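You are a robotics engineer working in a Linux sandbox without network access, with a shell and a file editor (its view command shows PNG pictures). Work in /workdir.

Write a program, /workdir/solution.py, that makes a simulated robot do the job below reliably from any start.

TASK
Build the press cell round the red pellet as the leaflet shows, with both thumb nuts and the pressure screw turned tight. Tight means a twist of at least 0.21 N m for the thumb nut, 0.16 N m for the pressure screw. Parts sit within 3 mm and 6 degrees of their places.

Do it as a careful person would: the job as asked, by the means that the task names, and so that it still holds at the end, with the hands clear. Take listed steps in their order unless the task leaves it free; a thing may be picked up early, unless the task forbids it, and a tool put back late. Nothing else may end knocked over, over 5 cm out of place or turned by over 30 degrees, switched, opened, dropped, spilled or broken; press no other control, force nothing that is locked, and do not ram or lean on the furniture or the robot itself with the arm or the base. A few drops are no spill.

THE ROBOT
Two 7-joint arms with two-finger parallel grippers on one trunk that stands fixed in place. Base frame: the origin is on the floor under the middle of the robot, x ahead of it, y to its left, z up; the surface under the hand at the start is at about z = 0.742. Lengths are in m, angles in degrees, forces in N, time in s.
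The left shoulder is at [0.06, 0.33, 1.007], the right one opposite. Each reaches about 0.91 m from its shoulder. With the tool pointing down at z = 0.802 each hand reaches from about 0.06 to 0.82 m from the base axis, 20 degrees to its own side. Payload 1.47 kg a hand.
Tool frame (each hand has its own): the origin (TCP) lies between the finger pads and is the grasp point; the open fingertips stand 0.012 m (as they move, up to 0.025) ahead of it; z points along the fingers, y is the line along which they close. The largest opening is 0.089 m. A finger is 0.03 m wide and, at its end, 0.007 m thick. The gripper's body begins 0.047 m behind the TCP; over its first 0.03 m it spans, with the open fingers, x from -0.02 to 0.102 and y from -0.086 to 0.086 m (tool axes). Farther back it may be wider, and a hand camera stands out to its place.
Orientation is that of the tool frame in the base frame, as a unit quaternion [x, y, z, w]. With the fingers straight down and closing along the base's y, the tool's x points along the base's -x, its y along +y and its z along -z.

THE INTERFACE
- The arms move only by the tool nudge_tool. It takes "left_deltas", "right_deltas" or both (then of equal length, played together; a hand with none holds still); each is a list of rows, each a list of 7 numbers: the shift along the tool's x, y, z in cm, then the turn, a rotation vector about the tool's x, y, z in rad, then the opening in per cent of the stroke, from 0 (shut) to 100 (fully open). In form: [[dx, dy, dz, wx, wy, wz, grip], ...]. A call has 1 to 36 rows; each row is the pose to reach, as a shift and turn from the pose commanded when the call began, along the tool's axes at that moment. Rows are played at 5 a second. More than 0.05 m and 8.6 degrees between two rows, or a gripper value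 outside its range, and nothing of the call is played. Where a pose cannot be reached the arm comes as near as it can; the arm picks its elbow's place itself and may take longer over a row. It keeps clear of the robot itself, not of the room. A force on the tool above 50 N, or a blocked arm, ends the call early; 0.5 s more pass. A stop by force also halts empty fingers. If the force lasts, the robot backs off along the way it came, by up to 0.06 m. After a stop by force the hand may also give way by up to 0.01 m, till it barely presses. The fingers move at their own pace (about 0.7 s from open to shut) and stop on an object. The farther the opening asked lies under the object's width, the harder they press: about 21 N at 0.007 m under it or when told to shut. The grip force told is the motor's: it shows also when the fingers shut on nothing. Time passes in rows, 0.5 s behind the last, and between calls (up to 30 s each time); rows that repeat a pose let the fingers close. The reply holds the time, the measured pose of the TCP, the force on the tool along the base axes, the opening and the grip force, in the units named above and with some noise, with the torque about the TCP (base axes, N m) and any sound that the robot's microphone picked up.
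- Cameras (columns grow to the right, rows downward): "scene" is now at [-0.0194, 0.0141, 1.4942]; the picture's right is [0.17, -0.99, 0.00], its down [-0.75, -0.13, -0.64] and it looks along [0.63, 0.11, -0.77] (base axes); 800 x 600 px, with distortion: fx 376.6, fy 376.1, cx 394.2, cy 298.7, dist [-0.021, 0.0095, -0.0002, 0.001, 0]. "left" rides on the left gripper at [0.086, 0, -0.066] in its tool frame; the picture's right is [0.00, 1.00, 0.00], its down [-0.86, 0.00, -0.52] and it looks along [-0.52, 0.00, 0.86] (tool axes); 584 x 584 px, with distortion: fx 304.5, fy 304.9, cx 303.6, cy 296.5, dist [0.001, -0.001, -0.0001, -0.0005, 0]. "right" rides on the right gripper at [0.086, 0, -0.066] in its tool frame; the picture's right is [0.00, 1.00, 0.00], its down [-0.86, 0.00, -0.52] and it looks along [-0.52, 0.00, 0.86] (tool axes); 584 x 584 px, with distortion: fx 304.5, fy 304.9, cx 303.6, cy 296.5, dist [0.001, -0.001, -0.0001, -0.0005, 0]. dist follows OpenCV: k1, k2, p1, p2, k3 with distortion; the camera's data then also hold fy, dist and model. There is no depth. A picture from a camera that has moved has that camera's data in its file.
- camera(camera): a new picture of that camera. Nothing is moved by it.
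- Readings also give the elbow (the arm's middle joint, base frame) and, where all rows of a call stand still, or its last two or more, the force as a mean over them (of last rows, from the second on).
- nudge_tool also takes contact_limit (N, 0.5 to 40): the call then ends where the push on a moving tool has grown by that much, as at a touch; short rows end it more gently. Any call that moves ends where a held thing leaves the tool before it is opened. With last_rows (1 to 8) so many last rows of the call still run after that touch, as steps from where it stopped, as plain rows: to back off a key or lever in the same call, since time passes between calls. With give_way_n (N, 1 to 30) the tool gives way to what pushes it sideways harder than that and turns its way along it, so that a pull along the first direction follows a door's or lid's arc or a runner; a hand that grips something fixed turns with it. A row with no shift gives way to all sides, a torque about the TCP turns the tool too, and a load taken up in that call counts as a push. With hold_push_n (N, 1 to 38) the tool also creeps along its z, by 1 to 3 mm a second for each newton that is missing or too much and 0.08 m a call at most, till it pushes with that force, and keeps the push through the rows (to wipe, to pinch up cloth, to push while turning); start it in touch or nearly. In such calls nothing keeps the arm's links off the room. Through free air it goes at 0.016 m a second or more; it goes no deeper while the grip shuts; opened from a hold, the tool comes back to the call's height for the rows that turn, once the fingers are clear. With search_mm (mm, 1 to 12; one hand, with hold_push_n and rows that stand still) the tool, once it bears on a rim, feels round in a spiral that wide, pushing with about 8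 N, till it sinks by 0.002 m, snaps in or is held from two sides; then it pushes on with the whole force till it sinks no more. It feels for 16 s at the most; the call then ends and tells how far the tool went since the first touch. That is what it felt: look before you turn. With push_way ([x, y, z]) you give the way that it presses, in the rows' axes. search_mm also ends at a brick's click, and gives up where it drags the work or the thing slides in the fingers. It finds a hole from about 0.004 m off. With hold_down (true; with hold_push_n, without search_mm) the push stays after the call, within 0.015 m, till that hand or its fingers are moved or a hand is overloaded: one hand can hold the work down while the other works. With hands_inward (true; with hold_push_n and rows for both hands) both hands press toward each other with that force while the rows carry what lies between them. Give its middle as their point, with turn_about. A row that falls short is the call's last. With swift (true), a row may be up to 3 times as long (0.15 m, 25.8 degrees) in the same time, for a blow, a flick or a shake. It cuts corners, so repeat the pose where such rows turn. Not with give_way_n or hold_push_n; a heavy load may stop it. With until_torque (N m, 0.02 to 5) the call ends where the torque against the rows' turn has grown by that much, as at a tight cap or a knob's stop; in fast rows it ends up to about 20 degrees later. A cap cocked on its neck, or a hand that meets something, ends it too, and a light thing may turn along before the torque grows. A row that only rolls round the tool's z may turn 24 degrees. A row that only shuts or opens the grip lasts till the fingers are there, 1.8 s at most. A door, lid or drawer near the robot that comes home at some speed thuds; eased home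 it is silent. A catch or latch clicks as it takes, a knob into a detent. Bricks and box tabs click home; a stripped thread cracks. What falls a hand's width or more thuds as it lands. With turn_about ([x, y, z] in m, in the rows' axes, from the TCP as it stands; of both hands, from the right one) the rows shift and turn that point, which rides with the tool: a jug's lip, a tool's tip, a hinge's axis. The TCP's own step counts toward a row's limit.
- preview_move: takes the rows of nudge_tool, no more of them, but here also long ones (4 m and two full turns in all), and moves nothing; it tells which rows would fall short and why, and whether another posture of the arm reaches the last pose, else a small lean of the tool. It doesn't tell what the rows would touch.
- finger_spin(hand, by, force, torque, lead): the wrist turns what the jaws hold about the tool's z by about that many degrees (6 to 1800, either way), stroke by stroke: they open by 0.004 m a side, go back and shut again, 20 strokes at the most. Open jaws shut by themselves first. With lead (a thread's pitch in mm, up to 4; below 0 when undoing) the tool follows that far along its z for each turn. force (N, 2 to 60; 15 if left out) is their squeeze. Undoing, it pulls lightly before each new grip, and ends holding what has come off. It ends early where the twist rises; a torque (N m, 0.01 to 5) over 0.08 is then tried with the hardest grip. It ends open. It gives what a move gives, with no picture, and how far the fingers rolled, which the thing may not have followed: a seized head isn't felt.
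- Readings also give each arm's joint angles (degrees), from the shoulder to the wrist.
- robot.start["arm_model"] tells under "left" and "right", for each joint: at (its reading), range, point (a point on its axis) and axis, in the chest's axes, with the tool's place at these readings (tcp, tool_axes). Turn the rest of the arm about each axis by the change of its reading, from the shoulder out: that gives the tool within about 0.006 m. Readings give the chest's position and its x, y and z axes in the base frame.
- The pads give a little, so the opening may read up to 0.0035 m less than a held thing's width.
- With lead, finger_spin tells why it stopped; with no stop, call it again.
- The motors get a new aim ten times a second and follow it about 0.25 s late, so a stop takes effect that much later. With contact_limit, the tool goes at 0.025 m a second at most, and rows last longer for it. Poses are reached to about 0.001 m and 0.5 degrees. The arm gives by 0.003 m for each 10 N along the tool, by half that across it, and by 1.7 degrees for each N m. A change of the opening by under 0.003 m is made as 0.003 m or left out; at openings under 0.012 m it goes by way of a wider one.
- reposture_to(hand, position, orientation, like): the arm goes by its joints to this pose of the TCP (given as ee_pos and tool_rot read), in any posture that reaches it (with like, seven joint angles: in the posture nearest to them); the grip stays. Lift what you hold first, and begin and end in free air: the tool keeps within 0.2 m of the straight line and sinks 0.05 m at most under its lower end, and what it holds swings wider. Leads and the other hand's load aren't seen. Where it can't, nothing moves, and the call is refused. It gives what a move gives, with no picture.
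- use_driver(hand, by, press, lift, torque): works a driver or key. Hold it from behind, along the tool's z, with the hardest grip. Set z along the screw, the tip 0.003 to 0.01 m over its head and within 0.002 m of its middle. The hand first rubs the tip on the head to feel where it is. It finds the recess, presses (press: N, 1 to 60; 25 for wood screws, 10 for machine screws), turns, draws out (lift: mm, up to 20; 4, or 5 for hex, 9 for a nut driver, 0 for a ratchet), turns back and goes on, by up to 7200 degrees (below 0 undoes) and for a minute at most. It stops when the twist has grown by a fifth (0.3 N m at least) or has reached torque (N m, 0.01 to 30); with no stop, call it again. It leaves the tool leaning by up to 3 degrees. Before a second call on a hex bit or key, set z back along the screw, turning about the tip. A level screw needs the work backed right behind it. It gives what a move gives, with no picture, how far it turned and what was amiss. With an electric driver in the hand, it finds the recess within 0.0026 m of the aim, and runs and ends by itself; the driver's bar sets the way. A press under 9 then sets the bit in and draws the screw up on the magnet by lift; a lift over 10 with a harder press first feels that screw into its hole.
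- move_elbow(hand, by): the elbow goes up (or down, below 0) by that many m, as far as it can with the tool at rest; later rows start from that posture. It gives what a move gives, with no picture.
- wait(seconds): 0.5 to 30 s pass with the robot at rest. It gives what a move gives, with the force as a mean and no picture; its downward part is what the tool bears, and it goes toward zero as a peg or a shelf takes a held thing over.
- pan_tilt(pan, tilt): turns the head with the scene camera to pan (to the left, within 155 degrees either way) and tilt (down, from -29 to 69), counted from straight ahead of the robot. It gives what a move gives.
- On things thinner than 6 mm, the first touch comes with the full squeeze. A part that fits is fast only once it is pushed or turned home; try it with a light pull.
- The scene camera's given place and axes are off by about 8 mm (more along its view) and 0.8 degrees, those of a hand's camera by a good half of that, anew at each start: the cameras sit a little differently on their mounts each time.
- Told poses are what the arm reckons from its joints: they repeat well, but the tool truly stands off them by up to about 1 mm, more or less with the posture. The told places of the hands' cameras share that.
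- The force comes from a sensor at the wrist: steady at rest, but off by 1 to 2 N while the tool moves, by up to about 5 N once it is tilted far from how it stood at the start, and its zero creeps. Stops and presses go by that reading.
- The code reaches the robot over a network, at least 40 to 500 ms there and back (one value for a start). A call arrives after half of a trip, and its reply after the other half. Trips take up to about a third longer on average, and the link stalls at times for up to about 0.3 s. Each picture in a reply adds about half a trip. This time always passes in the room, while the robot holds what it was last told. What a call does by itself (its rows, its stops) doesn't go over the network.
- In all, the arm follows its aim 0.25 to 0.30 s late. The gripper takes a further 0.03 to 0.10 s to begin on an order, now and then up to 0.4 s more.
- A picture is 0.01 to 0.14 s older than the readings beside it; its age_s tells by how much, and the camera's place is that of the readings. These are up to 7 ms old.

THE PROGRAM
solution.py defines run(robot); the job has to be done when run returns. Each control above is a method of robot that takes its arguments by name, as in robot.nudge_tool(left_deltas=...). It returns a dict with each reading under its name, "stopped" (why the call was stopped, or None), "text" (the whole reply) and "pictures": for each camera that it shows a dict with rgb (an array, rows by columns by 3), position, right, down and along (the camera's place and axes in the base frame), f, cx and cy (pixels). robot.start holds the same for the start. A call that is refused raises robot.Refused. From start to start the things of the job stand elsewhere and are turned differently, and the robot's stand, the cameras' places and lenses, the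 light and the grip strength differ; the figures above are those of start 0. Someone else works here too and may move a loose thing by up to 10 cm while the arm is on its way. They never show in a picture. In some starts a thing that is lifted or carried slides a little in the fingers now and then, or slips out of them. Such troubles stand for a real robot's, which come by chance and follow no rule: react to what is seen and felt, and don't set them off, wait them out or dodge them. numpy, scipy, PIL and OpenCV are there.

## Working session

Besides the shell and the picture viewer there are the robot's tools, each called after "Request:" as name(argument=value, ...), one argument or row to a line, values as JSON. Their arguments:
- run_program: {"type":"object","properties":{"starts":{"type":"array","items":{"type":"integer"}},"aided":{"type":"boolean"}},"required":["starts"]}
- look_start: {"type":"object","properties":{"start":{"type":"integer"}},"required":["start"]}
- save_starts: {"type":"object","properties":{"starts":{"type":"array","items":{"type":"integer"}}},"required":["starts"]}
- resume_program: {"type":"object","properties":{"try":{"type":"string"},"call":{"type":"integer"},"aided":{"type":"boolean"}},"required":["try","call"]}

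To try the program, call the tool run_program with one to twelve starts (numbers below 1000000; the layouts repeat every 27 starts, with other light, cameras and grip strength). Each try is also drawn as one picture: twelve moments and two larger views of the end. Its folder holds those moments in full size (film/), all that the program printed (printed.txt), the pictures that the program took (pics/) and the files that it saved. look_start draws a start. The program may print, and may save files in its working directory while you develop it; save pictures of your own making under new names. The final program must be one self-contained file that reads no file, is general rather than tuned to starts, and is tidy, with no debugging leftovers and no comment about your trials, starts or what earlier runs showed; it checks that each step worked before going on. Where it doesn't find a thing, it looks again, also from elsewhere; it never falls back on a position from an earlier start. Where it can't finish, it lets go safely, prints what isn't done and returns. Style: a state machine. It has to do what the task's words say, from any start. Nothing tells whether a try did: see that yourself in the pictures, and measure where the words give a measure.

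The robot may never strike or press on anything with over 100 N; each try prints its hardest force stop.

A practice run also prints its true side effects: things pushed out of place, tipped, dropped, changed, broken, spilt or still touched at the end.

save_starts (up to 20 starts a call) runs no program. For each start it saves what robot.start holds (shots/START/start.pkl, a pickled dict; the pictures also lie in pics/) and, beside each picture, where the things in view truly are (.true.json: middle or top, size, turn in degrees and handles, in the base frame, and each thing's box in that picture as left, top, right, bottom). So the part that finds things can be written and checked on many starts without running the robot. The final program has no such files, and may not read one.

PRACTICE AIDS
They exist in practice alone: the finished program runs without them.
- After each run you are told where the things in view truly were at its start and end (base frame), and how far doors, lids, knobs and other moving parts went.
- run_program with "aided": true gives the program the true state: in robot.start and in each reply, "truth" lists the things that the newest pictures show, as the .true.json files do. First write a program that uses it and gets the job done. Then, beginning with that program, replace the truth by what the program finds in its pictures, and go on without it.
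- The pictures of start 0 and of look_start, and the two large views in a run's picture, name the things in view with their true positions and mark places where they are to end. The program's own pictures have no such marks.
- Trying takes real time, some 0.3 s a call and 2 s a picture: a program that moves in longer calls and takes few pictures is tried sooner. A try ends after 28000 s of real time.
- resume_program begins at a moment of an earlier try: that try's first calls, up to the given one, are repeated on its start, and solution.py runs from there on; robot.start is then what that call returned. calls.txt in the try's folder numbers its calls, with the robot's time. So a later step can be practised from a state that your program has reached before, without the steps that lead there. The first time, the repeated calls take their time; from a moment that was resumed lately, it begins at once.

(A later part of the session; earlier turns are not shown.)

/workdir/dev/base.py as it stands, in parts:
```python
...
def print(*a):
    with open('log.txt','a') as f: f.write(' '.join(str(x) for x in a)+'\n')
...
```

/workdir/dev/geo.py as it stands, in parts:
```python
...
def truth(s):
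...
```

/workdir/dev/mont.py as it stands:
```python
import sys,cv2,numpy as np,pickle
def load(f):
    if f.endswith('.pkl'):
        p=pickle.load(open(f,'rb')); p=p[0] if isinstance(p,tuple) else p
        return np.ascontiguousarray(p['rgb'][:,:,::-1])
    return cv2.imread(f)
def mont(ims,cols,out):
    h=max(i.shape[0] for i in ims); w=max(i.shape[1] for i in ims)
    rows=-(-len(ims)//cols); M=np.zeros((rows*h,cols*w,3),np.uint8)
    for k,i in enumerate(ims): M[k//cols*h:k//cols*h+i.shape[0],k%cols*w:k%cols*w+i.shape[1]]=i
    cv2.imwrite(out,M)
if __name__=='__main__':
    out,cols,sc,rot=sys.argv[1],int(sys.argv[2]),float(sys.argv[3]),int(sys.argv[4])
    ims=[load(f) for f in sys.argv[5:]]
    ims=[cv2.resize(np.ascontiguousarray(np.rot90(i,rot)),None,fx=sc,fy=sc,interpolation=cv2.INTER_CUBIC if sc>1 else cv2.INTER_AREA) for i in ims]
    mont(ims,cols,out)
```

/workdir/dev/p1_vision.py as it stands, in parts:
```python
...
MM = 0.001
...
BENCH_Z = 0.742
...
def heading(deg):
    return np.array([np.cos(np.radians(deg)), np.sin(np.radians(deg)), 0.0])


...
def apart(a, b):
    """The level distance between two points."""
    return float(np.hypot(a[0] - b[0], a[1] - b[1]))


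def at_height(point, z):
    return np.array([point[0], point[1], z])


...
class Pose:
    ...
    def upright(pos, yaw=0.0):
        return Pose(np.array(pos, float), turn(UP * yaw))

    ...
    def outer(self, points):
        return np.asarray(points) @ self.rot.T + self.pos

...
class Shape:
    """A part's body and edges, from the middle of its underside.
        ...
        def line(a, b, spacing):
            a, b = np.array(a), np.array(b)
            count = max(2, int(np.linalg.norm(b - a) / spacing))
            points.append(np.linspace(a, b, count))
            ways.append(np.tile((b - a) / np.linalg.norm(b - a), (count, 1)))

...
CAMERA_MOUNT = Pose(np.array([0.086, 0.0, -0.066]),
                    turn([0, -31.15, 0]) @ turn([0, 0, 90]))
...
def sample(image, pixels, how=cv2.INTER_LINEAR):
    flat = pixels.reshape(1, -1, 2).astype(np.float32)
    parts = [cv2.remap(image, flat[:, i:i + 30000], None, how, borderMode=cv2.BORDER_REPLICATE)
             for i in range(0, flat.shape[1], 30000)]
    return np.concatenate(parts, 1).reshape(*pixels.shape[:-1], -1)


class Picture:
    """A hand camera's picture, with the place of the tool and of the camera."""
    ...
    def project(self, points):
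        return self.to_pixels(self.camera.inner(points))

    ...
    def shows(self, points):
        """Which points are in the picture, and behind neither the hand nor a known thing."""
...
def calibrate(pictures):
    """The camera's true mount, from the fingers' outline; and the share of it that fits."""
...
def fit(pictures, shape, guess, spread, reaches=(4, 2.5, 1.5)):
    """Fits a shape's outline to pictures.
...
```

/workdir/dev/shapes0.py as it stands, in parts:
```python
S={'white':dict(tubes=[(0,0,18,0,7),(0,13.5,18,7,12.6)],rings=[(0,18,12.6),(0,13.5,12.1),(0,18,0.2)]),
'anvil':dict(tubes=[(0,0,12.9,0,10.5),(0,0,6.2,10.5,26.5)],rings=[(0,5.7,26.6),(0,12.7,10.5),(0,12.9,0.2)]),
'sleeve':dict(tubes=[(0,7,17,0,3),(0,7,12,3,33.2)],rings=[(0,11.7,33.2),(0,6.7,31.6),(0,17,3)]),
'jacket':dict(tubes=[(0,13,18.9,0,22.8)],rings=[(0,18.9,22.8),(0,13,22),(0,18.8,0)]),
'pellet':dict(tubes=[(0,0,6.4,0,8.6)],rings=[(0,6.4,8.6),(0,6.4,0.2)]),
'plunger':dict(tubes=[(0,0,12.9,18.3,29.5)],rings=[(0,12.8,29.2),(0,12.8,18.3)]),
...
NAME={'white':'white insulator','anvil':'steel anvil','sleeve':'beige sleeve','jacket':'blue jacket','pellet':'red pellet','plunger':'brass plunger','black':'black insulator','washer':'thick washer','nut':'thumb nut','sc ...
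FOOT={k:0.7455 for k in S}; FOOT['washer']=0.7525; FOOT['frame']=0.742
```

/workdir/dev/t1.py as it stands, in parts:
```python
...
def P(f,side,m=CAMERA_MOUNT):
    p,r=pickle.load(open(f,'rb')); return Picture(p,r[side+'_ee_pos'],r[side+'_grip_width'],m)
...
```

View /workdir/pics/m.png

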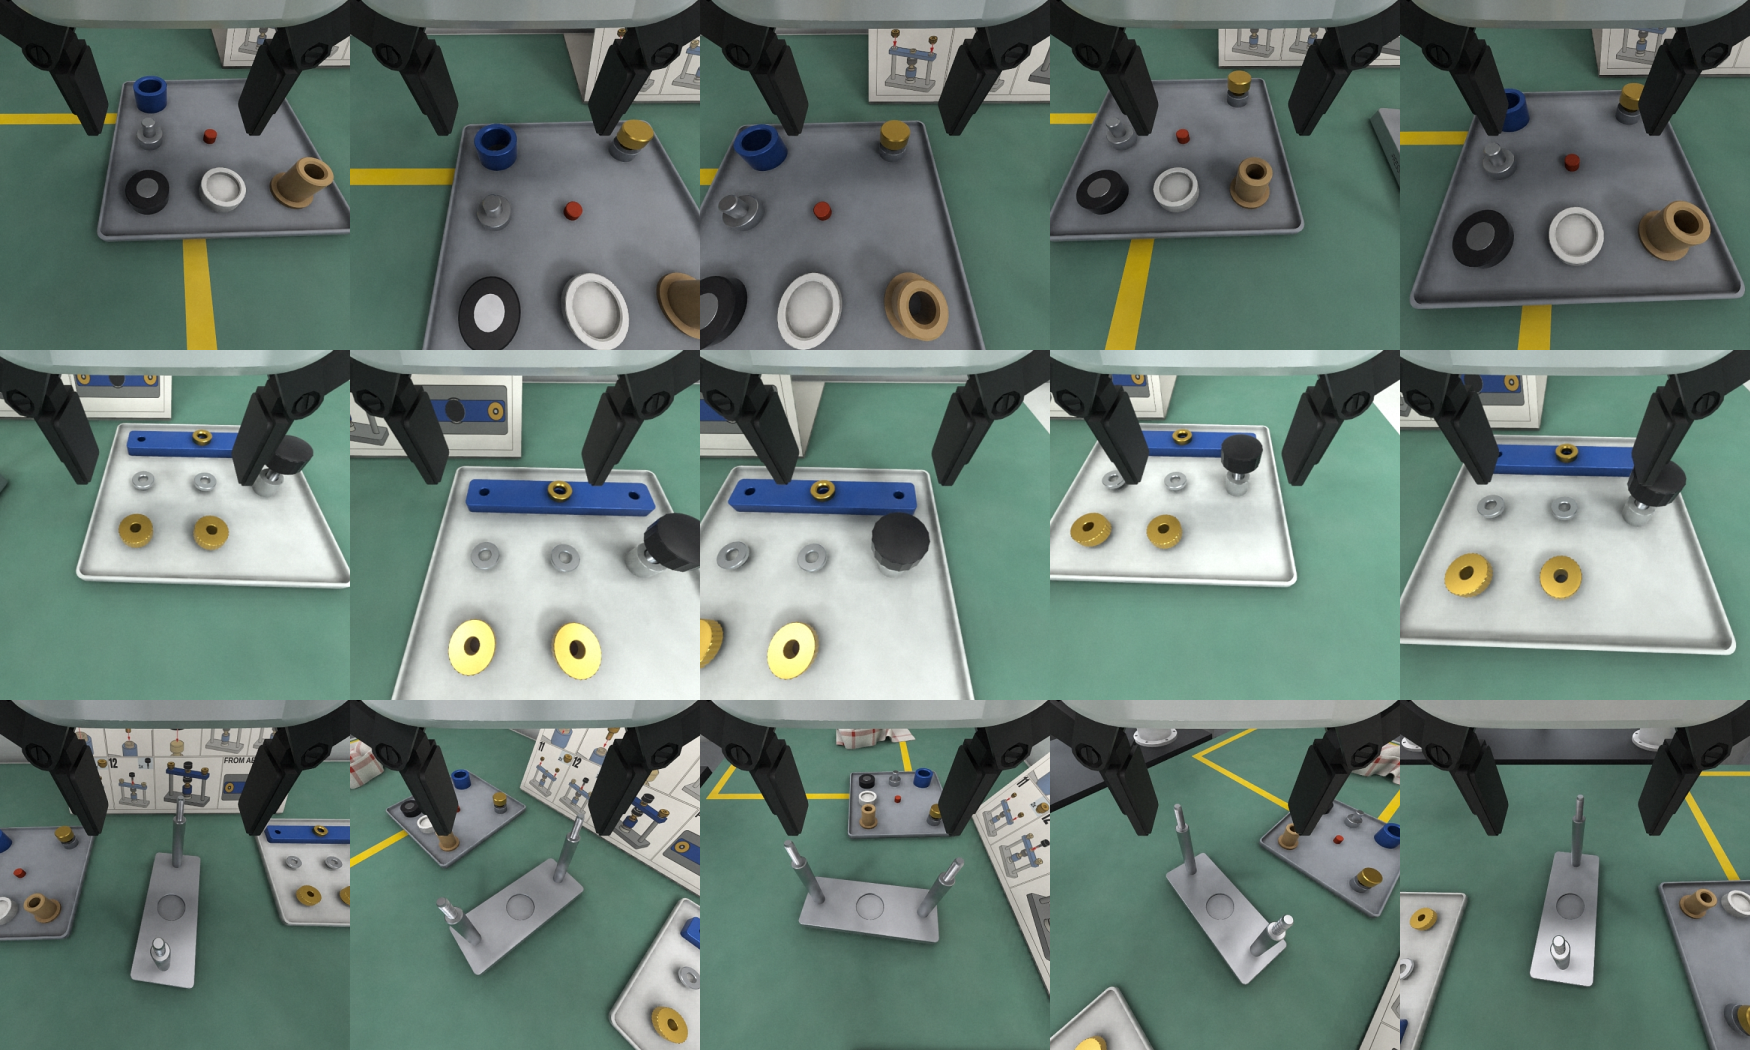

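```bash
cd /workdir; cat > dev/t3.py <<'E'
import sys;sys.path.insert(0,'dev')
from t1 import *
print(sorted({(t['name'],tuple(t['foot_top_z'])) for s in range(30) for t in truth(s).values() if t['name'] in('press cell frame','red pellet','thick washer','grey piston tray','white clamp tray')}))
for s in (0,1,2,5):
  T=truth(s)
  for side in('left','right'):
    m,q=calibrate([P(f'runs/006_start{s}/{side}_g{g}.pkl',side) for g in (100,75,50,25)])
    for key,tag in (('frame','f'),('white' if side=='left' else 'nut','r')):
      t=T[NAME[key]]; sh=Shape(**S[key]); g=Pose.upright([*t['centre'][:2],FOOT[key]],t['yaw'])
      out=[]
      ps=[P(f'runs/006_start{s}/{side}_{tag}{i}.pkl',side,m) for i in range(5)]
      for p in ps:
        r=fit([p],sh,g,[5,5,0,0,0,3 if key=='frame' else 0])
        out.append(np.r_[1000*(r.pose.pos-g.pos)[:2]])
      r=fit(ps,sh,g,[5,5,3,0,0,3 if key=='frame' else 0])
      print(s,side,key,np.round(1000*(r.pose.pos-g.pos),1),'|',*[np.round(o-1000*(r.pose.pos-g.pos)[:2],1) for o in out], [(round(p.tool.yaw%360-180),round(1000*apart(p.camera.pos,g.pos)),round(p.camera.pos[2],2)) for p in ps] if s==0 else '')
E
python3 dev/t3.py
```

```text
[('grey piston tray', (0.742, 0.758)), ('press cell frame', (0.742, 0.876)), ('red pellet', (0.746, 0.756)), ('thick washer', (0.753, 0.757)), ('white clamp tray', (0.742, 0.764))]
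0 left frame [-0.8 -0.2 -1.1] | [-0.2  0.1] [-0.1 -0. ] [ 0.3 -0.3] [ 0.3 -0.3] [-0.2 -0.1] [(0, 92, np.float64(0.99)), (45, 92, np.float64(0.99)), (90, 93, np.float64(0.99)), (135, 92, np.float64(0.99)), (180, 93, np.float64(0.99))]
0 left white [-0.5 -0.7 -0.4] | [-0.  -0.2] [-0.  0.] [ 0.2 -0.3] [ 0.4 -0.1] [0.4 0.1] [(0, 30, np.float64(0.92)), (45, 62, np.float64(0.92)), (90, 109, np.float64(0.92)), (135, 142, np.float64(0.92)), (180, 155, np.float64(0.92))]
0 right frame [-0.2  0.3 -0.4] | [ 0.3 -0. ] [ 0.2 -0.1] [-0.2  0.1] [-0.1  0.1] [-0.5  0.1] [(0, 90, np.float64(0.99)), (-45, 89, np.float64(0.99)), (-90, 90, np.float64(0.99)), (-135, 90, np.float64(0.99)), (180, 90, np.float64(0.99))]
0 right nut [-0.1  0.8 -0. ] | [-0.  -0.1] [ 0. -0.] [-0.1  0. ] [0.  0.1] [0. 0.] [(0, 74, np.float64(0.92)), (-45, 9, np.float64(0.92)), (-90, 60, np.float64(0.92)), (-135, 118, np.float64(0.92)), (-180, 159, np.float64(0.92))]
1 left frame [0.  0.3 0.3] | [ 0.1 -0.2] [ 0.2 -0. ] [-0.   0.1] [-0.2  0.2] [-0.3  0.1] 
1 left white [0.2 0.5 0.4] | [0.  0.2] [0.1 0.1] [0.  0.1] [-0.4  0. ] [-0.6 -0. ] 
1 right frame [-0.2  0.5  0.3] | [ 0.4 -0.1] [ 0.2 -0.2] [ 0.  -0.1] [-0.4  0. ] [-0.3 -0. ] 
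1 right nut [0.2 0.4 0.1] | [0. 0.] [0. 0.] [-0.1  0.1] [-0.1 -0. ] [-0.3  0. ] 
2 left frame [ 0.3  0.3 -0.2] | [0.2 0. ] [ 0.3 -0. ] [0.2 0.1] [-0.1  0. ] [-0.5 -0.2] 
2 left white [-0.1  0.1  0.4] | [0.1 0. ] [0.  0.1] [-0.1  0.2] [-0.3  0.1] [-0.6 -0. ] 
2 right frame [-1.   0.8  0.2] | [ 0.4 -0.1] [-0.1 -0.4] [ 0.1 -0.2] [-0.1  0.2] [-0.4  0.2] 
2 right nut [-0.1  0.9 -0.1] | [-0.1 -0.2] [ 0.1 -0.1] [0.  0.1] [0.  0.1] [0.2 0.1] 
5 left frame [-0.2  0.6 -0.1] | [-0.1 -0. ] [-0.  -0.1] [ 0. -0.] [ 0.1 -0.1] [-0.   0.1] 
5 left white [-1.2  0.6 -0.4] | [-0.1 -0.2] [-0.  -0.2] [ 0.3 -0.3] [ 0.4 -0.1] [0.3 0.3] 
5 right frame [-0.1  0.7 -0.5] | [-0.3 -0. ] [-0.1 -0.1] [-0.  0.] [-0.2  0.1] [ 0.1 -0.1] 
5 right nut [-1.1  0.2 -0.7] | [-0.2 -0.3] [ 0.1 -0. ] [ 0.2 -0. ] [ 0.6 -0. ] [ 0.7 -0.4] 
```

```bash
cd /workdir; cat > dev/t4.py <<'E'
import sys;sys.path.insert(0,'dev')
from t1 import *
ims=[]
for s,side,name,files in ((0,'left','grey piston tray',['t4','t0','r2']),(0,'right','white clamp tray',['t4','t3','r2'])):
  T=truth(s); t=T[name]
  m,q=calibrate([P(f'runs/006_start{s}/{side}_g{g}.pkl',side) for g in (100,75,50,25)])
  g=Pose.upright([*t['centre'][:2],0.742],t['yaw']+90)
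  for f in files:
    p=P(f'runs/006_start{s}/{side}_{f}.pkl',side,m)
    z=t['foot_top_z'][1]-0.742
    a=np.arange(-120,120.01,0.4)*MM
    G=g.outer(np.stack(np.broadcast_arrays(a[::-1,None],a[None,::-1],z),-1))
    im=np.ascontiguousarray(sample(p.rgb,p.project(G),cv2.INTER_CUBIC).clip(0,255).astype(np.uint8)[...,::-1])
    for v in (-100,-95,-90,90,95,100):
        k=int((120-v)/0.4)
        cv2.line(im,(k,290),(k,310),(255,0,255),1); cv2.line(im,(290,k),(310,k),(255,0,255),1)
    ims.append(im)
from mont import mont
mont(ims,3,'pics/m.png')
E
python3 dev/t4.py
```

```text
(no output)
```

View /workdir/pics/m.png

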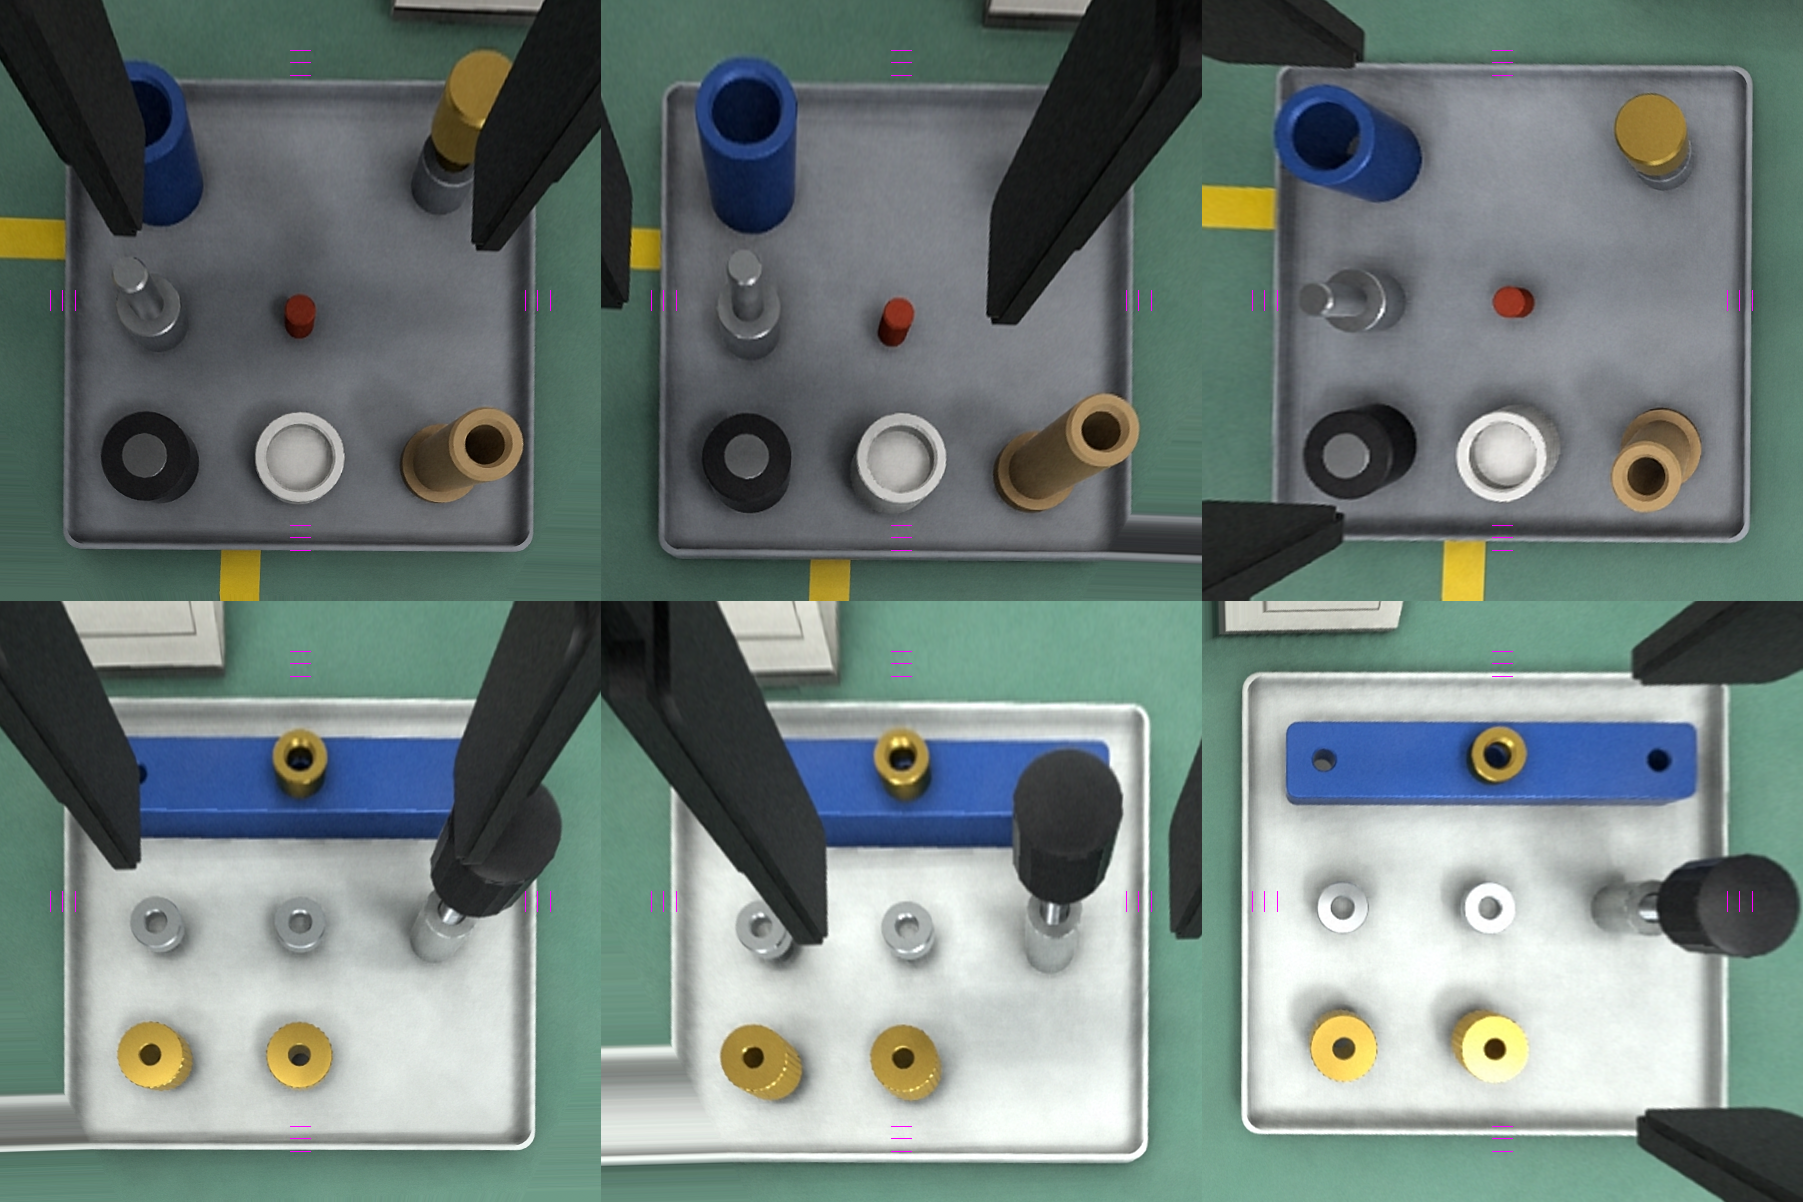

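```bash
cd /workdir; cat > dev/p2_parts.py <<'E'


# ------------------------------------------------------------------- the parts

# Colours as (log R/G, log B/G, log G) against the bench mat, each with its tolerance.
WHITE = [((0.29, 0.13, 0.60), (0.14, 0.14, 0.35))]
STEEL = [((0.29, 0.13, 0.25), (0.14, 0.14, 0.75))]
BLACK = [((0.29, 0.13, -0.80), (0.20, 0.20, 0.55))]
BEIGE = [((0.42, -0.15, 0.18), (0.17, 0.17, 0.45))]
BRASS = [((0.50, -0.60, 0.10), (0.22, 0.40, 0.70)), ((0.30, -0.05, 0.75), (0.14, 0.30, 0.30))]
BLUE = [((-0.08, 0.60, -0.42), (0.30, 0.25, 0.65))]
RED = [((1.10, -0.15, -0.70), (0.45, 0.35, 0.65))]


@dataclass(eq=False)
class Kind:
    name: str
    shape: Shape
    tints: list
    face: tuple  # inner radius, radius and height of the upper face that bears the tint
    span: float  # the width that the jaws take
    grip: float  # where the fingertips go, over the underside
    rest: float = 3.7  # the underside's height over the bench, as it lies ready

    def __post_init__(self):
        self.face = np.array(self.face) * MM
        self.span, self.grip, self.rest = self.span * MM, self.grip * MM, self.rest * MM
        self.height = self.shape.tubes[:, 4].max()


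POST_X = 70
FRAME = Kind("frame", Shape([(x, 0, r, foot, top) for x in (-POST_X, POST_X)
                             for r, foot, top in ((7, 14, 105), (4, 105, 133))],
                            [(0, 19, 13.5)] + [(x, r, z) for x in (-POST_X, POST_X)
                                               for r, z in ((6.8, 105), (3.5, 133))],
                            slab=(90, 36, 0, 14)),
             STEEL, face=(0, 0, 14), span=14, grip=70, rest=0)
STUD = Shape([(0, 0, 4, 105, 133)], [(0, 3.5, 133)])
LOWER_INSULATOR = Kind("white insulator",
                       Shape([(0, 0, 18, 0, 7), (0, 13.5, 18, 7, 12.6)],
                             [(0, 18, 12.6), (0, 13.5, 12.1), (0, 18, 0.2)]),
                       WHITE, face=(13.5, 18, 12.6), span=36, grip=5.5)
ANVIL = Kind("steel anvil",
             Shape([(0, 0, 12.9, 0, 10.5), (0, 0, 6.2, 10.5, 26.5)],
                   [(0, 5.7, 26.6), (0, 12.7, 10.5), (0, 12.9, 0.2)]),
             STEEL, face=(0, 12.7, 10.5), span=12.4, grip=13)
SLEEVE = Kind("beige sleeve",
              Shape([(0, 7, 17, 0, 3), (0, 7, 12, 3, 33.2)],
                    [(0, 11.7, 33.2), (0, 6.7, 31.6), (0, 17, 3)]),
              BEIGE, face=(7, 11.7, 33.2), span=24, grip=14)
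JACKET = Kind("blue jacket",
              Shape([(0, 13, 18.9, 0, 22.8)], [(0, 18.9, 22.8), (0, 13, 22), (0, 18.8, 0)]),
              BLUE, face=(13, 18.9, 22.8), span=38, grip=7)
PELLET = Kind("red pellet", Shape([(0, 0, 6.4, 0, 8.6)], [(0, 6.4, 8.6), (0, 6.4, 0.2)]),
              RED, face=(0, 6.4, 8.6), span=12.8, grip=4)
PLUNGER = Kind("brass plunger", Shape([(0, 0, 12.9, 18.3, 29.5)], [(0, 12.8, 29.2), (0, 12.8, 18.3)]),
               BRASS, face=(0, 12.8, 29.2), span=26, grip=18)
UPPER_INSULATOR = Kind("black insulator",
                       Shape([(0, 0, 18, 0, 12.6)], [(0, 17.9, 12.3), (0, 8.9, 13.2), (0, 17.8, 0)]),
                       BLACK, face=(8.9, 17.9, 12.6), span=36, grip=4.5)
BRIDGE = Kind("blue bridge",
              Shape([(0, 5, 11, 12, 17.5)],
                    [(0, 11, 17.5), (0, 5.3, 16), (-POST_X, 4.6, 11.5), (POST_X, 4.6, 11.5)],
                    slab=(86, 16, 0, 11.8)),
              BLUE, face=(0, 0, 11.8), span=32, grip=2)
WASHER = Kind("washer", Shape([(0, 5, 10.7, 0, 3.6)], [(0, 10.6, 3.6), (0, 5, 3.2), (0, 10.7, 0.2)]),
              STEEL, face=(5, 10.6, 3.6), span=21.4, grip=0.5, rest=10.7)
NUT = Kind("thumb nut", Shape([(0, 4.6, 13.7, 5, 14.6)], [(0, 13.4, 14.6), (0, 4.6, 14.3), (0, 13.7, 5)]),
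           BRASS, face=(4.6, 13.4, 14.6), span=27.5, grip=5)
SCREW = Kind("pressure screw", Shape([(0, 0, 16.6, 36, 49.6)], [(0, 16.5, 49.6), (0, 16.5, 36)]),
             BLACK, face=(0, 16.5, 49.6), span=33.2, grip=36)


# --------------------------------------------------------------- finding things

def tint(colours):
    logs = np.log(colours + 4)
    return np.stack([logs[..., 0] - logs[..., 1], logs[..., 2] - logs[..., 1], logs[..., 1]], -1)


def mat_tint(pictures):
    colours = np.vstack([picture.smooth[::4, ::4].reshape(-1, 3) for picture in pictures])
    red, green, blue = colours.T
    return tint(np.median(colours[(green > 1.15 * red) & (green > 1.03 * blue) & (green > 30)], 0))


def likeness(colours, kind, mat):
    tints = tint(colours) - mat
    return np.max([1 / (1 + (((tints - middle) / tolerance) ** 2).sum(-1) ** 2)
                   for middle, tolerance in kind.tints], 0)


def stencil(radius, pitch):
    ticks = np.arange(-int(radius / pitch) - 2, int(radius / pitch) + 3) * pitch
    return np.meshgrid(ticks, ticks)


def weighted_mean(image, weights, pattern=1.0):
    return cv2.filter2D(image.astype(np.float32), -1, (pattern * weights / weights.sum()).astype(np.float32),
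                        borderType=cv2.BORDER_CONSTANT)


def round_votes(colours, shown, alike, kind, grain, pitch):
    """For each place, how well the colour and the rims of a round face fit there."""
    inner, radius, _ = kind.face
    x, y = stencil(radius, pitch)
    spans, twice = np.hypot(x, y), 2 * np.arctan2(y, x)
    rims = sum((1 - np.abs(spans - r) / pitch).clip(0) for r in (inner, radius) if r > 0)
    dy, dx = 2 * np.array(np.gradient(colours, axis=(0, 1)))
    xx, yy, xy = (dx * dx).sum(2), (dy * dy).sum(2), (dx * dy).sum(2)
    scale = shown / (xx + yy + (3 * grain) ** 2)
    edges = (weighted_mean((xx - yy) * scale, rims, np.cos(twice))
             + weighted_mean(2 * xy * scale, rims, np.sin(twice)))
    return edges * weighted_mean(alike, 1.0 * ((spans > inner + pitch / 2) & (spans < radius - pitch / 2)))


def slab_votes(alike, kind, pitch):
    """For each place, how well a slab of that colour fits there, and at which yaw."""
    length, width = kind.shape.slab[:2]
    x, y = stencil(np.hypot(length, width) + 0.03, pitch)
    yaws, votes = np.arange(0, 180, 3), []
    for yaw in yaws:
        cos, sin, _ = heading(yaw)
        outside = np.maximum(np.abs(x * cos + y * sin) - length, np.abs(y * cos - x * sin) - width)
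        votes.append(weighted_mean(alike, 1.0 * (outside < 0))
                     - weighted_mean(alike, 1.0 * ((outside > 0) & (outside < 0.014))))
    return np.max(votes, 0), yaws[np.argmax(votes, 0)]


def spot(picture, kind, mat, around, reach):
    """Things of this kind near a place that the picture shows, the likeliest first."""
    slab = kind.shape.slab is not None
    pitch = (2.5 if slab else 1.0) * MM
    x, y = stencil(reach + (0.1 if slab else kind.face[1]), pitch)
    foot = BENCH_Z + kind.rest
    grid = np.stack([around[0] + x, around[1] + y, np.full(x.shape, foot + kind.face[2])], -1)
    colours = picture.colours(grid)
    shown = picture.shows(grid[::2, ::2].reshape(-1, 3)).reshape(grid[::2, ::2].shape[:2])
    shown = cv2.resize(shown.astype(np.uint8), x.shape, interpolation=cv2.INTER_NEAREST)
    alike = likeness(colours, kind, mat) * shown
    if slab:
        votes, yaws = slab_votes(alike, kind, pitch)
    else:
        votes, yaws = round_votes(colours, shown, alike, kind, picture.grain, pitch), 0 * x
    found = []
    for _ in range(4):
        best = np.unravel_index(np.argmax(votes), votes.shape)
        if votes[best] < (0.35 if slab else 0.07):
            break
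        guess = Pose.upright(at_height(grid[best], foot), yaws[best])
        match = fit([picture], kind.shape, guess, (8, 8, 0, 0, 0, 5 * slab), (6, 4, 2.5, 1.5) if slab else (3, 2, 1.5))
        found.append((votes[best], match))
        votes[np.hypot(x - x[best], y - y[best]) < (0.1 if slab else 0.018)] = 0
    return found
E
cat > dev/t5.py <<'E'
import sys;sys.path.insert(0,'dev')
exec(open('dev/p1_vision.py').read()+open('dev/p2_parts.py').read())
import pickle,time,json
from geo import truth
np.set_printoptions(suppress=True,linewidth=200)
def P(f,side,m=CAMERA_MOUNT):
    p,r=pickle.load(open(f,'rb')); return Picture(p,r[side+'_ee_pos'],r[side+'_grip_width'],m)
KN={FRAME:'press cell frame',WASHER:'thick washer'}
res={}
for s in (0,1,2,5):
  T=truth(s)
  for side in('left','right'):
    gs=[P(f'runs/006_start{s}/{side}_g{g}.pkl',side) for g in (100,75,50,25)]
    m,q=calibrate(gs); mat=mat_tint(gs)
    kinds=[LOWER_INSULATOR,ANVIL,SLEEVE,JACKET,PELLET,PLUNGER,UPPER_INSULATOR] if side=='left' else [BRIDGE,WASHER,NUT,SCREW]
    for f in ('r0','r2','t0','f0','f2'):
      p=P(f'runs/006_start{s}/{side}_{f}.pkl',side,m)
      for k in (kinds if f[0]!='f' else [FRAME]):
        n=KN.get(k,k.name); ts=[T[x]['centre'] for x in (n,n+'2') if x in T]
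        t0=time.time(); found=spot(p,k,mat,p.tool.pos,0.17)
        for v,mt in found:
            d=min(apart(mt.pose.pos,c) for c in ts)
            res.setdefault(k.name,[[],[],0])[0 if d<0.004 else 1].append((round(float(v),2),round(mt.score,2),round(float(mt.share),1)))
        res.setdefault(k.name,[[],[],0])[2]+=len(ts)
print(time.time()-t0)
for n,(a,b,c) in res.items():
    print(n,len(a),'of',c); print('  true ',sorted(a)[:7],'med',np.median(a,0)); print('  false',sorted(b,key=lambda r:-r[0]*max(r[1],0))[:6])
E
time python3 dev/t5.py
```

```text
0.32753634452819824
white insulator 12 of 12
  true  [(0.79, 0.84, 1.0), (0.82, 0.83, 1.0), (0.86, 0.82, 1.0), (0.88, 0.96, 1.0), (0.9, 0.84, 1.0), (0.91, 0.79, 1.0), (0.91, 0.81, 1.0)] med [0.91 0.87 1.  ]
  false [(0.11, 0.16, 1.0), (0.11, 0.05, 0.9), (0.13, 0.04, 1.0), (0.12, 0.04, 1.0), (0.09, 0.05, 1.0), (0.07, 0.06, 1.0)]
steel anvil 6 of 12
  true  [(0.41, 0.47, 1.0), (0.44, 0.49, 1.0), (0.48, 0.58, 1.0), (0.48, 0.59, 1.0), (0.49, 0.52, 1.0), (0.51, 0.61, 1.0)] med [0.48 0.55 1.  ]
  false [(0.91, 0.55, 1.0), (0.87, 0.55, 1.0), (0.81, 0.59, 1.0), (0.86, 0.48, 1.0), (0.84, 0.25, 1.0), (0.85, 0.24, 1.0)]
beige sleeve 12 of 12
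  true  [(0.64, 0.86, 0.9), (0.74, 0.83, 1.0), (0.76, 0.82, 1.0), (0.78, 0.72, 1.0), (0.8, 0.77, 1.0), (0.8, 0.79, 1.0), (0.83, 0.78, 1.0)] med [0.815 0.81  1.   ]
  false [(0.12, 0.71, 1.0), (0.11, 0.7, 1.0), (0.12, 0.6, 1.0), (0.1, 0.69, 1.0), (0.11, 0.36, 1.0), (0.11, 0.35, 1.0)]
blue jacket 12 of 12
  true  [(0.63, 0.87, 0.9), (0.63, 0.9, 0.9), (0.66, 0.89, 1.0), (0.67, 0.91, 0.9), (0.75, 0.88, 1.0), (0.77, 0.87, 1.0), (0.79, 0.91, 1.0)] med [0.78 0.89 1.  ]
  false [(0.23, 0.14, 1.0), (0.26, 0.11, 1.0), (0.19, 0.15, 1.0), (0.17, 0.11, 1.0), (0.17, 0.08, 1.0), (0.14, 0.09, 1.0)]
red pellet 12 of 12
  true  [(0.76, 0.81, 1.0), (0.79, 0.79, 1.0), (0.79, 0.86, 1.0), (0.8, 0.82, 1.0), (0.8, 0.85, 1.0), (0.82, 0.81, 1.0), (0.82, 0.84, 1.0)] med [0.82  0.835 1.   ]
  false [(0.13, 0.43, 1.0), (0.13, 0.32, 1.0), (0.09, 0.42, 1.0), (0.09, 0.39, 1.0), (0.1, 0.34, 1.0), (0.1, 0.3, 1.0)]
brass plunger 8 of 12
  true  [(0.82, 0.6, 1.0), (0.82, 0.61, 1.0), (0.85, 0.67, 1.0), (0.86, 0.67, 1.0), (0.9, 0.77, 1.0), (0.9, 0.78, 1.0), (0.91, 0.77, 1.0)] med [0.88 0.72 1.  ]
  false [(0.63, 0.69, 1.0), (0.37, 0.64, 1.0), (0.38, 0.59, 1.0), (0.35, 0.64, 1.0), (0.56, 0.38, 1.0), (0.36, 0.58, 1.0)]
black insulator 12 of 12
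  true  [(0.39, 0.81, 1.0), (0.53, 0.88, 1.0), (0.68, 0.9, 1.0), (0.72, 0.9, 1.0), (0.72, 0.93, 1.0), (0.75, 0.88, 1.0), (0.75, 0.9, 1.0)] med [0.75 0.9  1.  ]
  false [(0.31, 0.45, 1.0), (0.36, 0.36, 1.0), (0.43, 0.19, 1.0), (0.32, 0.23, 1.0), (0.22, 0.32, 1.0), (0.2, 0.3, 1.0)]
frame 16 of 16
  true  [(0.81, 0.61, 0.9), (0.82, 0.6, 1.0), (0.83, 0.65, 1.0), (0.83, 0.69, 1.0), (0.84, 0.67, 1.0), (0.86, 0.55, 1.0), (0.86, 0.63, 1.0)] med [0.86 0.67 1.  ]
  false [(0.43, 0.3, 0.4), (0.49, 0.23, 0.6), (0.58, 0.19, 0.6), (0.6, 0.16, 0.6), (0.43, 0.21, 0.4), (0.53, 0.17, 0.4)]
blue bridge 8 of 12
  true  [(0.64, 0.85, 1.0), (0.65, 0.88, 1.0), (0.69, 0.89, 1.0), (0.7, 0.89, 1.0), (0.73, 0.91, 1.0), (0.76, 0.91, 1.0), (0.77, 0.92, 1.0)] med [0.715 0.895 1.   ]
  false [(0.44, 0.24, 0.9), (0.4, 0.07, 0.9), (0.42, 0.06, 0.9), (0.45, -0.03, 0.9), (0.36, -0.08, 1.0)]
washer 24 of 24
  true  [(0.58, 0.38, 1.0), (0.58, 0.38, 1.0), (0.59, 0.44, 1.0), (0.61, 0.36, 1.0), (0.61, 0.39, 1.0), (0.63, 0.42, 1.0), (0.64, 0.33, 1.0)] med [0.68 0.47 1.  ]
  false [(0.47, 0.31, 1.0), (0.45, 0.31, 1.0), (0.55, 0.19, 1.0), (0.48, 0.19, 1.0), (0.46, 0.18, 1.0), (0.43, 0.16, 1.0)]
thumb nut 24 of 24
  true  [(0.38, 0.76, 1.0), (0.41, 0.82, 1.0), (0.5, 0.82, 1.0), (0.53, 0.77, 1.0), (0.54, 0.78, 1.0), (0.57, 0.76, 1.0), (0.69, 0.82, 1.0)] med [0.795 0.75  1.   ]
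  false [(0.57, 0.65, 1.0), (0.57, 0.65, 1.0), (0.56, 0.66, 1.0), (0.54, 0.52, 1.0), (0.51, 0.54, 1.0), (0.51, 0.52, 1.0)]
pressure screw 12 of 12
  true  [(0.2, 0.73, 0.5), (0.23, 0.63, 0.5), (0.35, 0.59, 0.6), (0.4, 0.64, 0.6), (0.66, 0.73, 1.0), (0.73, 0.72, 1.0), (0.78, 0.79, 1.0)] med [0.755 0.73  1.   ]
  false [(0.21, 0.22, 1.0), (0.24, 0.17, 1.0), (0.19, 0.21, 1.0), (0.21, 0.13, 1.0), (0.17, 0.14, 0.8), (0.2, 0.11, 1.0)]
real	0m19.681s
user	0m19.164s
sys	0m0.672s
```

```bash
cd /workdir; cat > dev/t6.py <<'E'
import sys;sys.path.insert(0,'dev')
exec(open('dev/t5.py').read().split('res={}')[0])
for s in (0,1,2,5):
  T=truth(s)
  for side in('left','right'):
    gs=[P(f'runs/006_start{s}/{side}_g{g}.pkl',side) for g in (100,75,50,25)]
    m,q=calibrate(gs); mat=mat_tint(gs)
    kinds=[ANVIL,PLUNGER] if side=='left' else [BRIDGE]
    for f in ('r0','r2','t0'):
      p=P(f'runs/006_start{s}/{side}_{f}.pkl',side,m)
      for k in kinds:
        n=KN.get(k,k.name); c=np.array(T[n]['centre'])
        found=spot(p,k,mat,p.tool.pos,0.17)
        if not any(apart(mt.pose.pos,c)<0.004 for v,mt in found):
            g=fit([p],k.shape,Pose.upright(at_height(c,BENCH_Z+k.rest),T[n]['yaw']),(5,5,0,0,0,0))
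            print(s,f,k.name,round(g.score,2),round(g.share,2),[(round(float(v),2),round(mt.score,2),np.round(1000*(mt.pose.pos-c)[:2])) for v,mt in found])
E
python3 dev/t6.py
```

```text
0 r0 steel anvil 0.36 1.0 [(0.86, 0.48, array([-59., -63.])), (0.54, 0.18, array([0., 5.])), (0.48, -0.05, array([ -80., -141.])), (0.4, -0.15, array([29., 17.]))]
0 t0 brass plunger 0.0 0.0 [(0.34, 0.57, array([-124.,   -6.])), (0.24, 0.33, array([-139.,   64.])), (0.15, 0.32, array([-137.,   13.]))]
0 t0 blue bridge 0.88 0.72 [(0.4, 0.07, array([-3., 52.]))]
1 r0 steel anvil 0.44 1.0 [(0.87, 0.55, array([-63., -58.])), (0.57, 0.15, array([3., 6.])), (0.51, -0.15, array([25., 17.])), (0.48, 0.03, array([ -89., -136.]))]
1 t0 steel anvil 0.4 1.0 [(0.84, 0.25, array([-64., -60.])), (0.49, -0.02, array([-89.,  27.])), (0.49, -0.02, array([-24.,  23.])), (0.48, 0.02, array([-3., -5.]))]
1 t0 brass plunger 0.0 0.0 [(0.37, 0.64, array([-122.,    1.])), (0.34, 0.51, array([-134.,   73.])), (0.22, 0.47, array([-133.,   23.]))]
1 t0 blue bridge 0.86 0.75 [(0.45, -0.03, array([-9., 37.])), (0.36, -0.08, array([151.,   6.]))]
2 r0 steel anvil 0.51 1.0 [(0.81, 0.59, array([-56., -65.])), (0.62, 0.22, array([2., 5.])), (0.49, 0.01, array([ -71., -146.])), (0.48, 0.19, array([  4., -60.]))]
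2 t0 brass plunger 0.0 0.0 [(0.41, 0.5, array([-141.,   58.])), (0.38, 0.59, array([-121.,  -13.])), (0.21, 0.41, array([-135.,    8.]))]
2 t0 blue bridge 0.86 0.73 [(0.42, 0.06, array([-3., 50.]))]
5 r0 steel anvil 0.43 1.0 [(0.91, 0.55, array([-63., -63.])), (0.58, 0.24, array([1., 4.])), (0.5, 0.04, array([ -89., -137.])), (0.47, 0.06, array([  28., -221.]))]
5 t0 steel anvil 0.43 1.0 [(0.83, 0.18, array([-66., -58.])), (0.49, -0.01, array([-89., -88.])), (0.47, 0.02, array([-88., -27.])), (0.44, 0.04, array([-25.,  21.]))]
5 t0 brass plunger 0.0 0.0 [(0.26, 0.59, array([-123.,   -0.])), (0.19, 0.48, array([-135.,   71.])), (0.14, 0.36, array([-135.,   21.]))]
5 t0 blue bridge 0.86 0.74 [(0.44, 0.24, array([-2., 39.]))]
```

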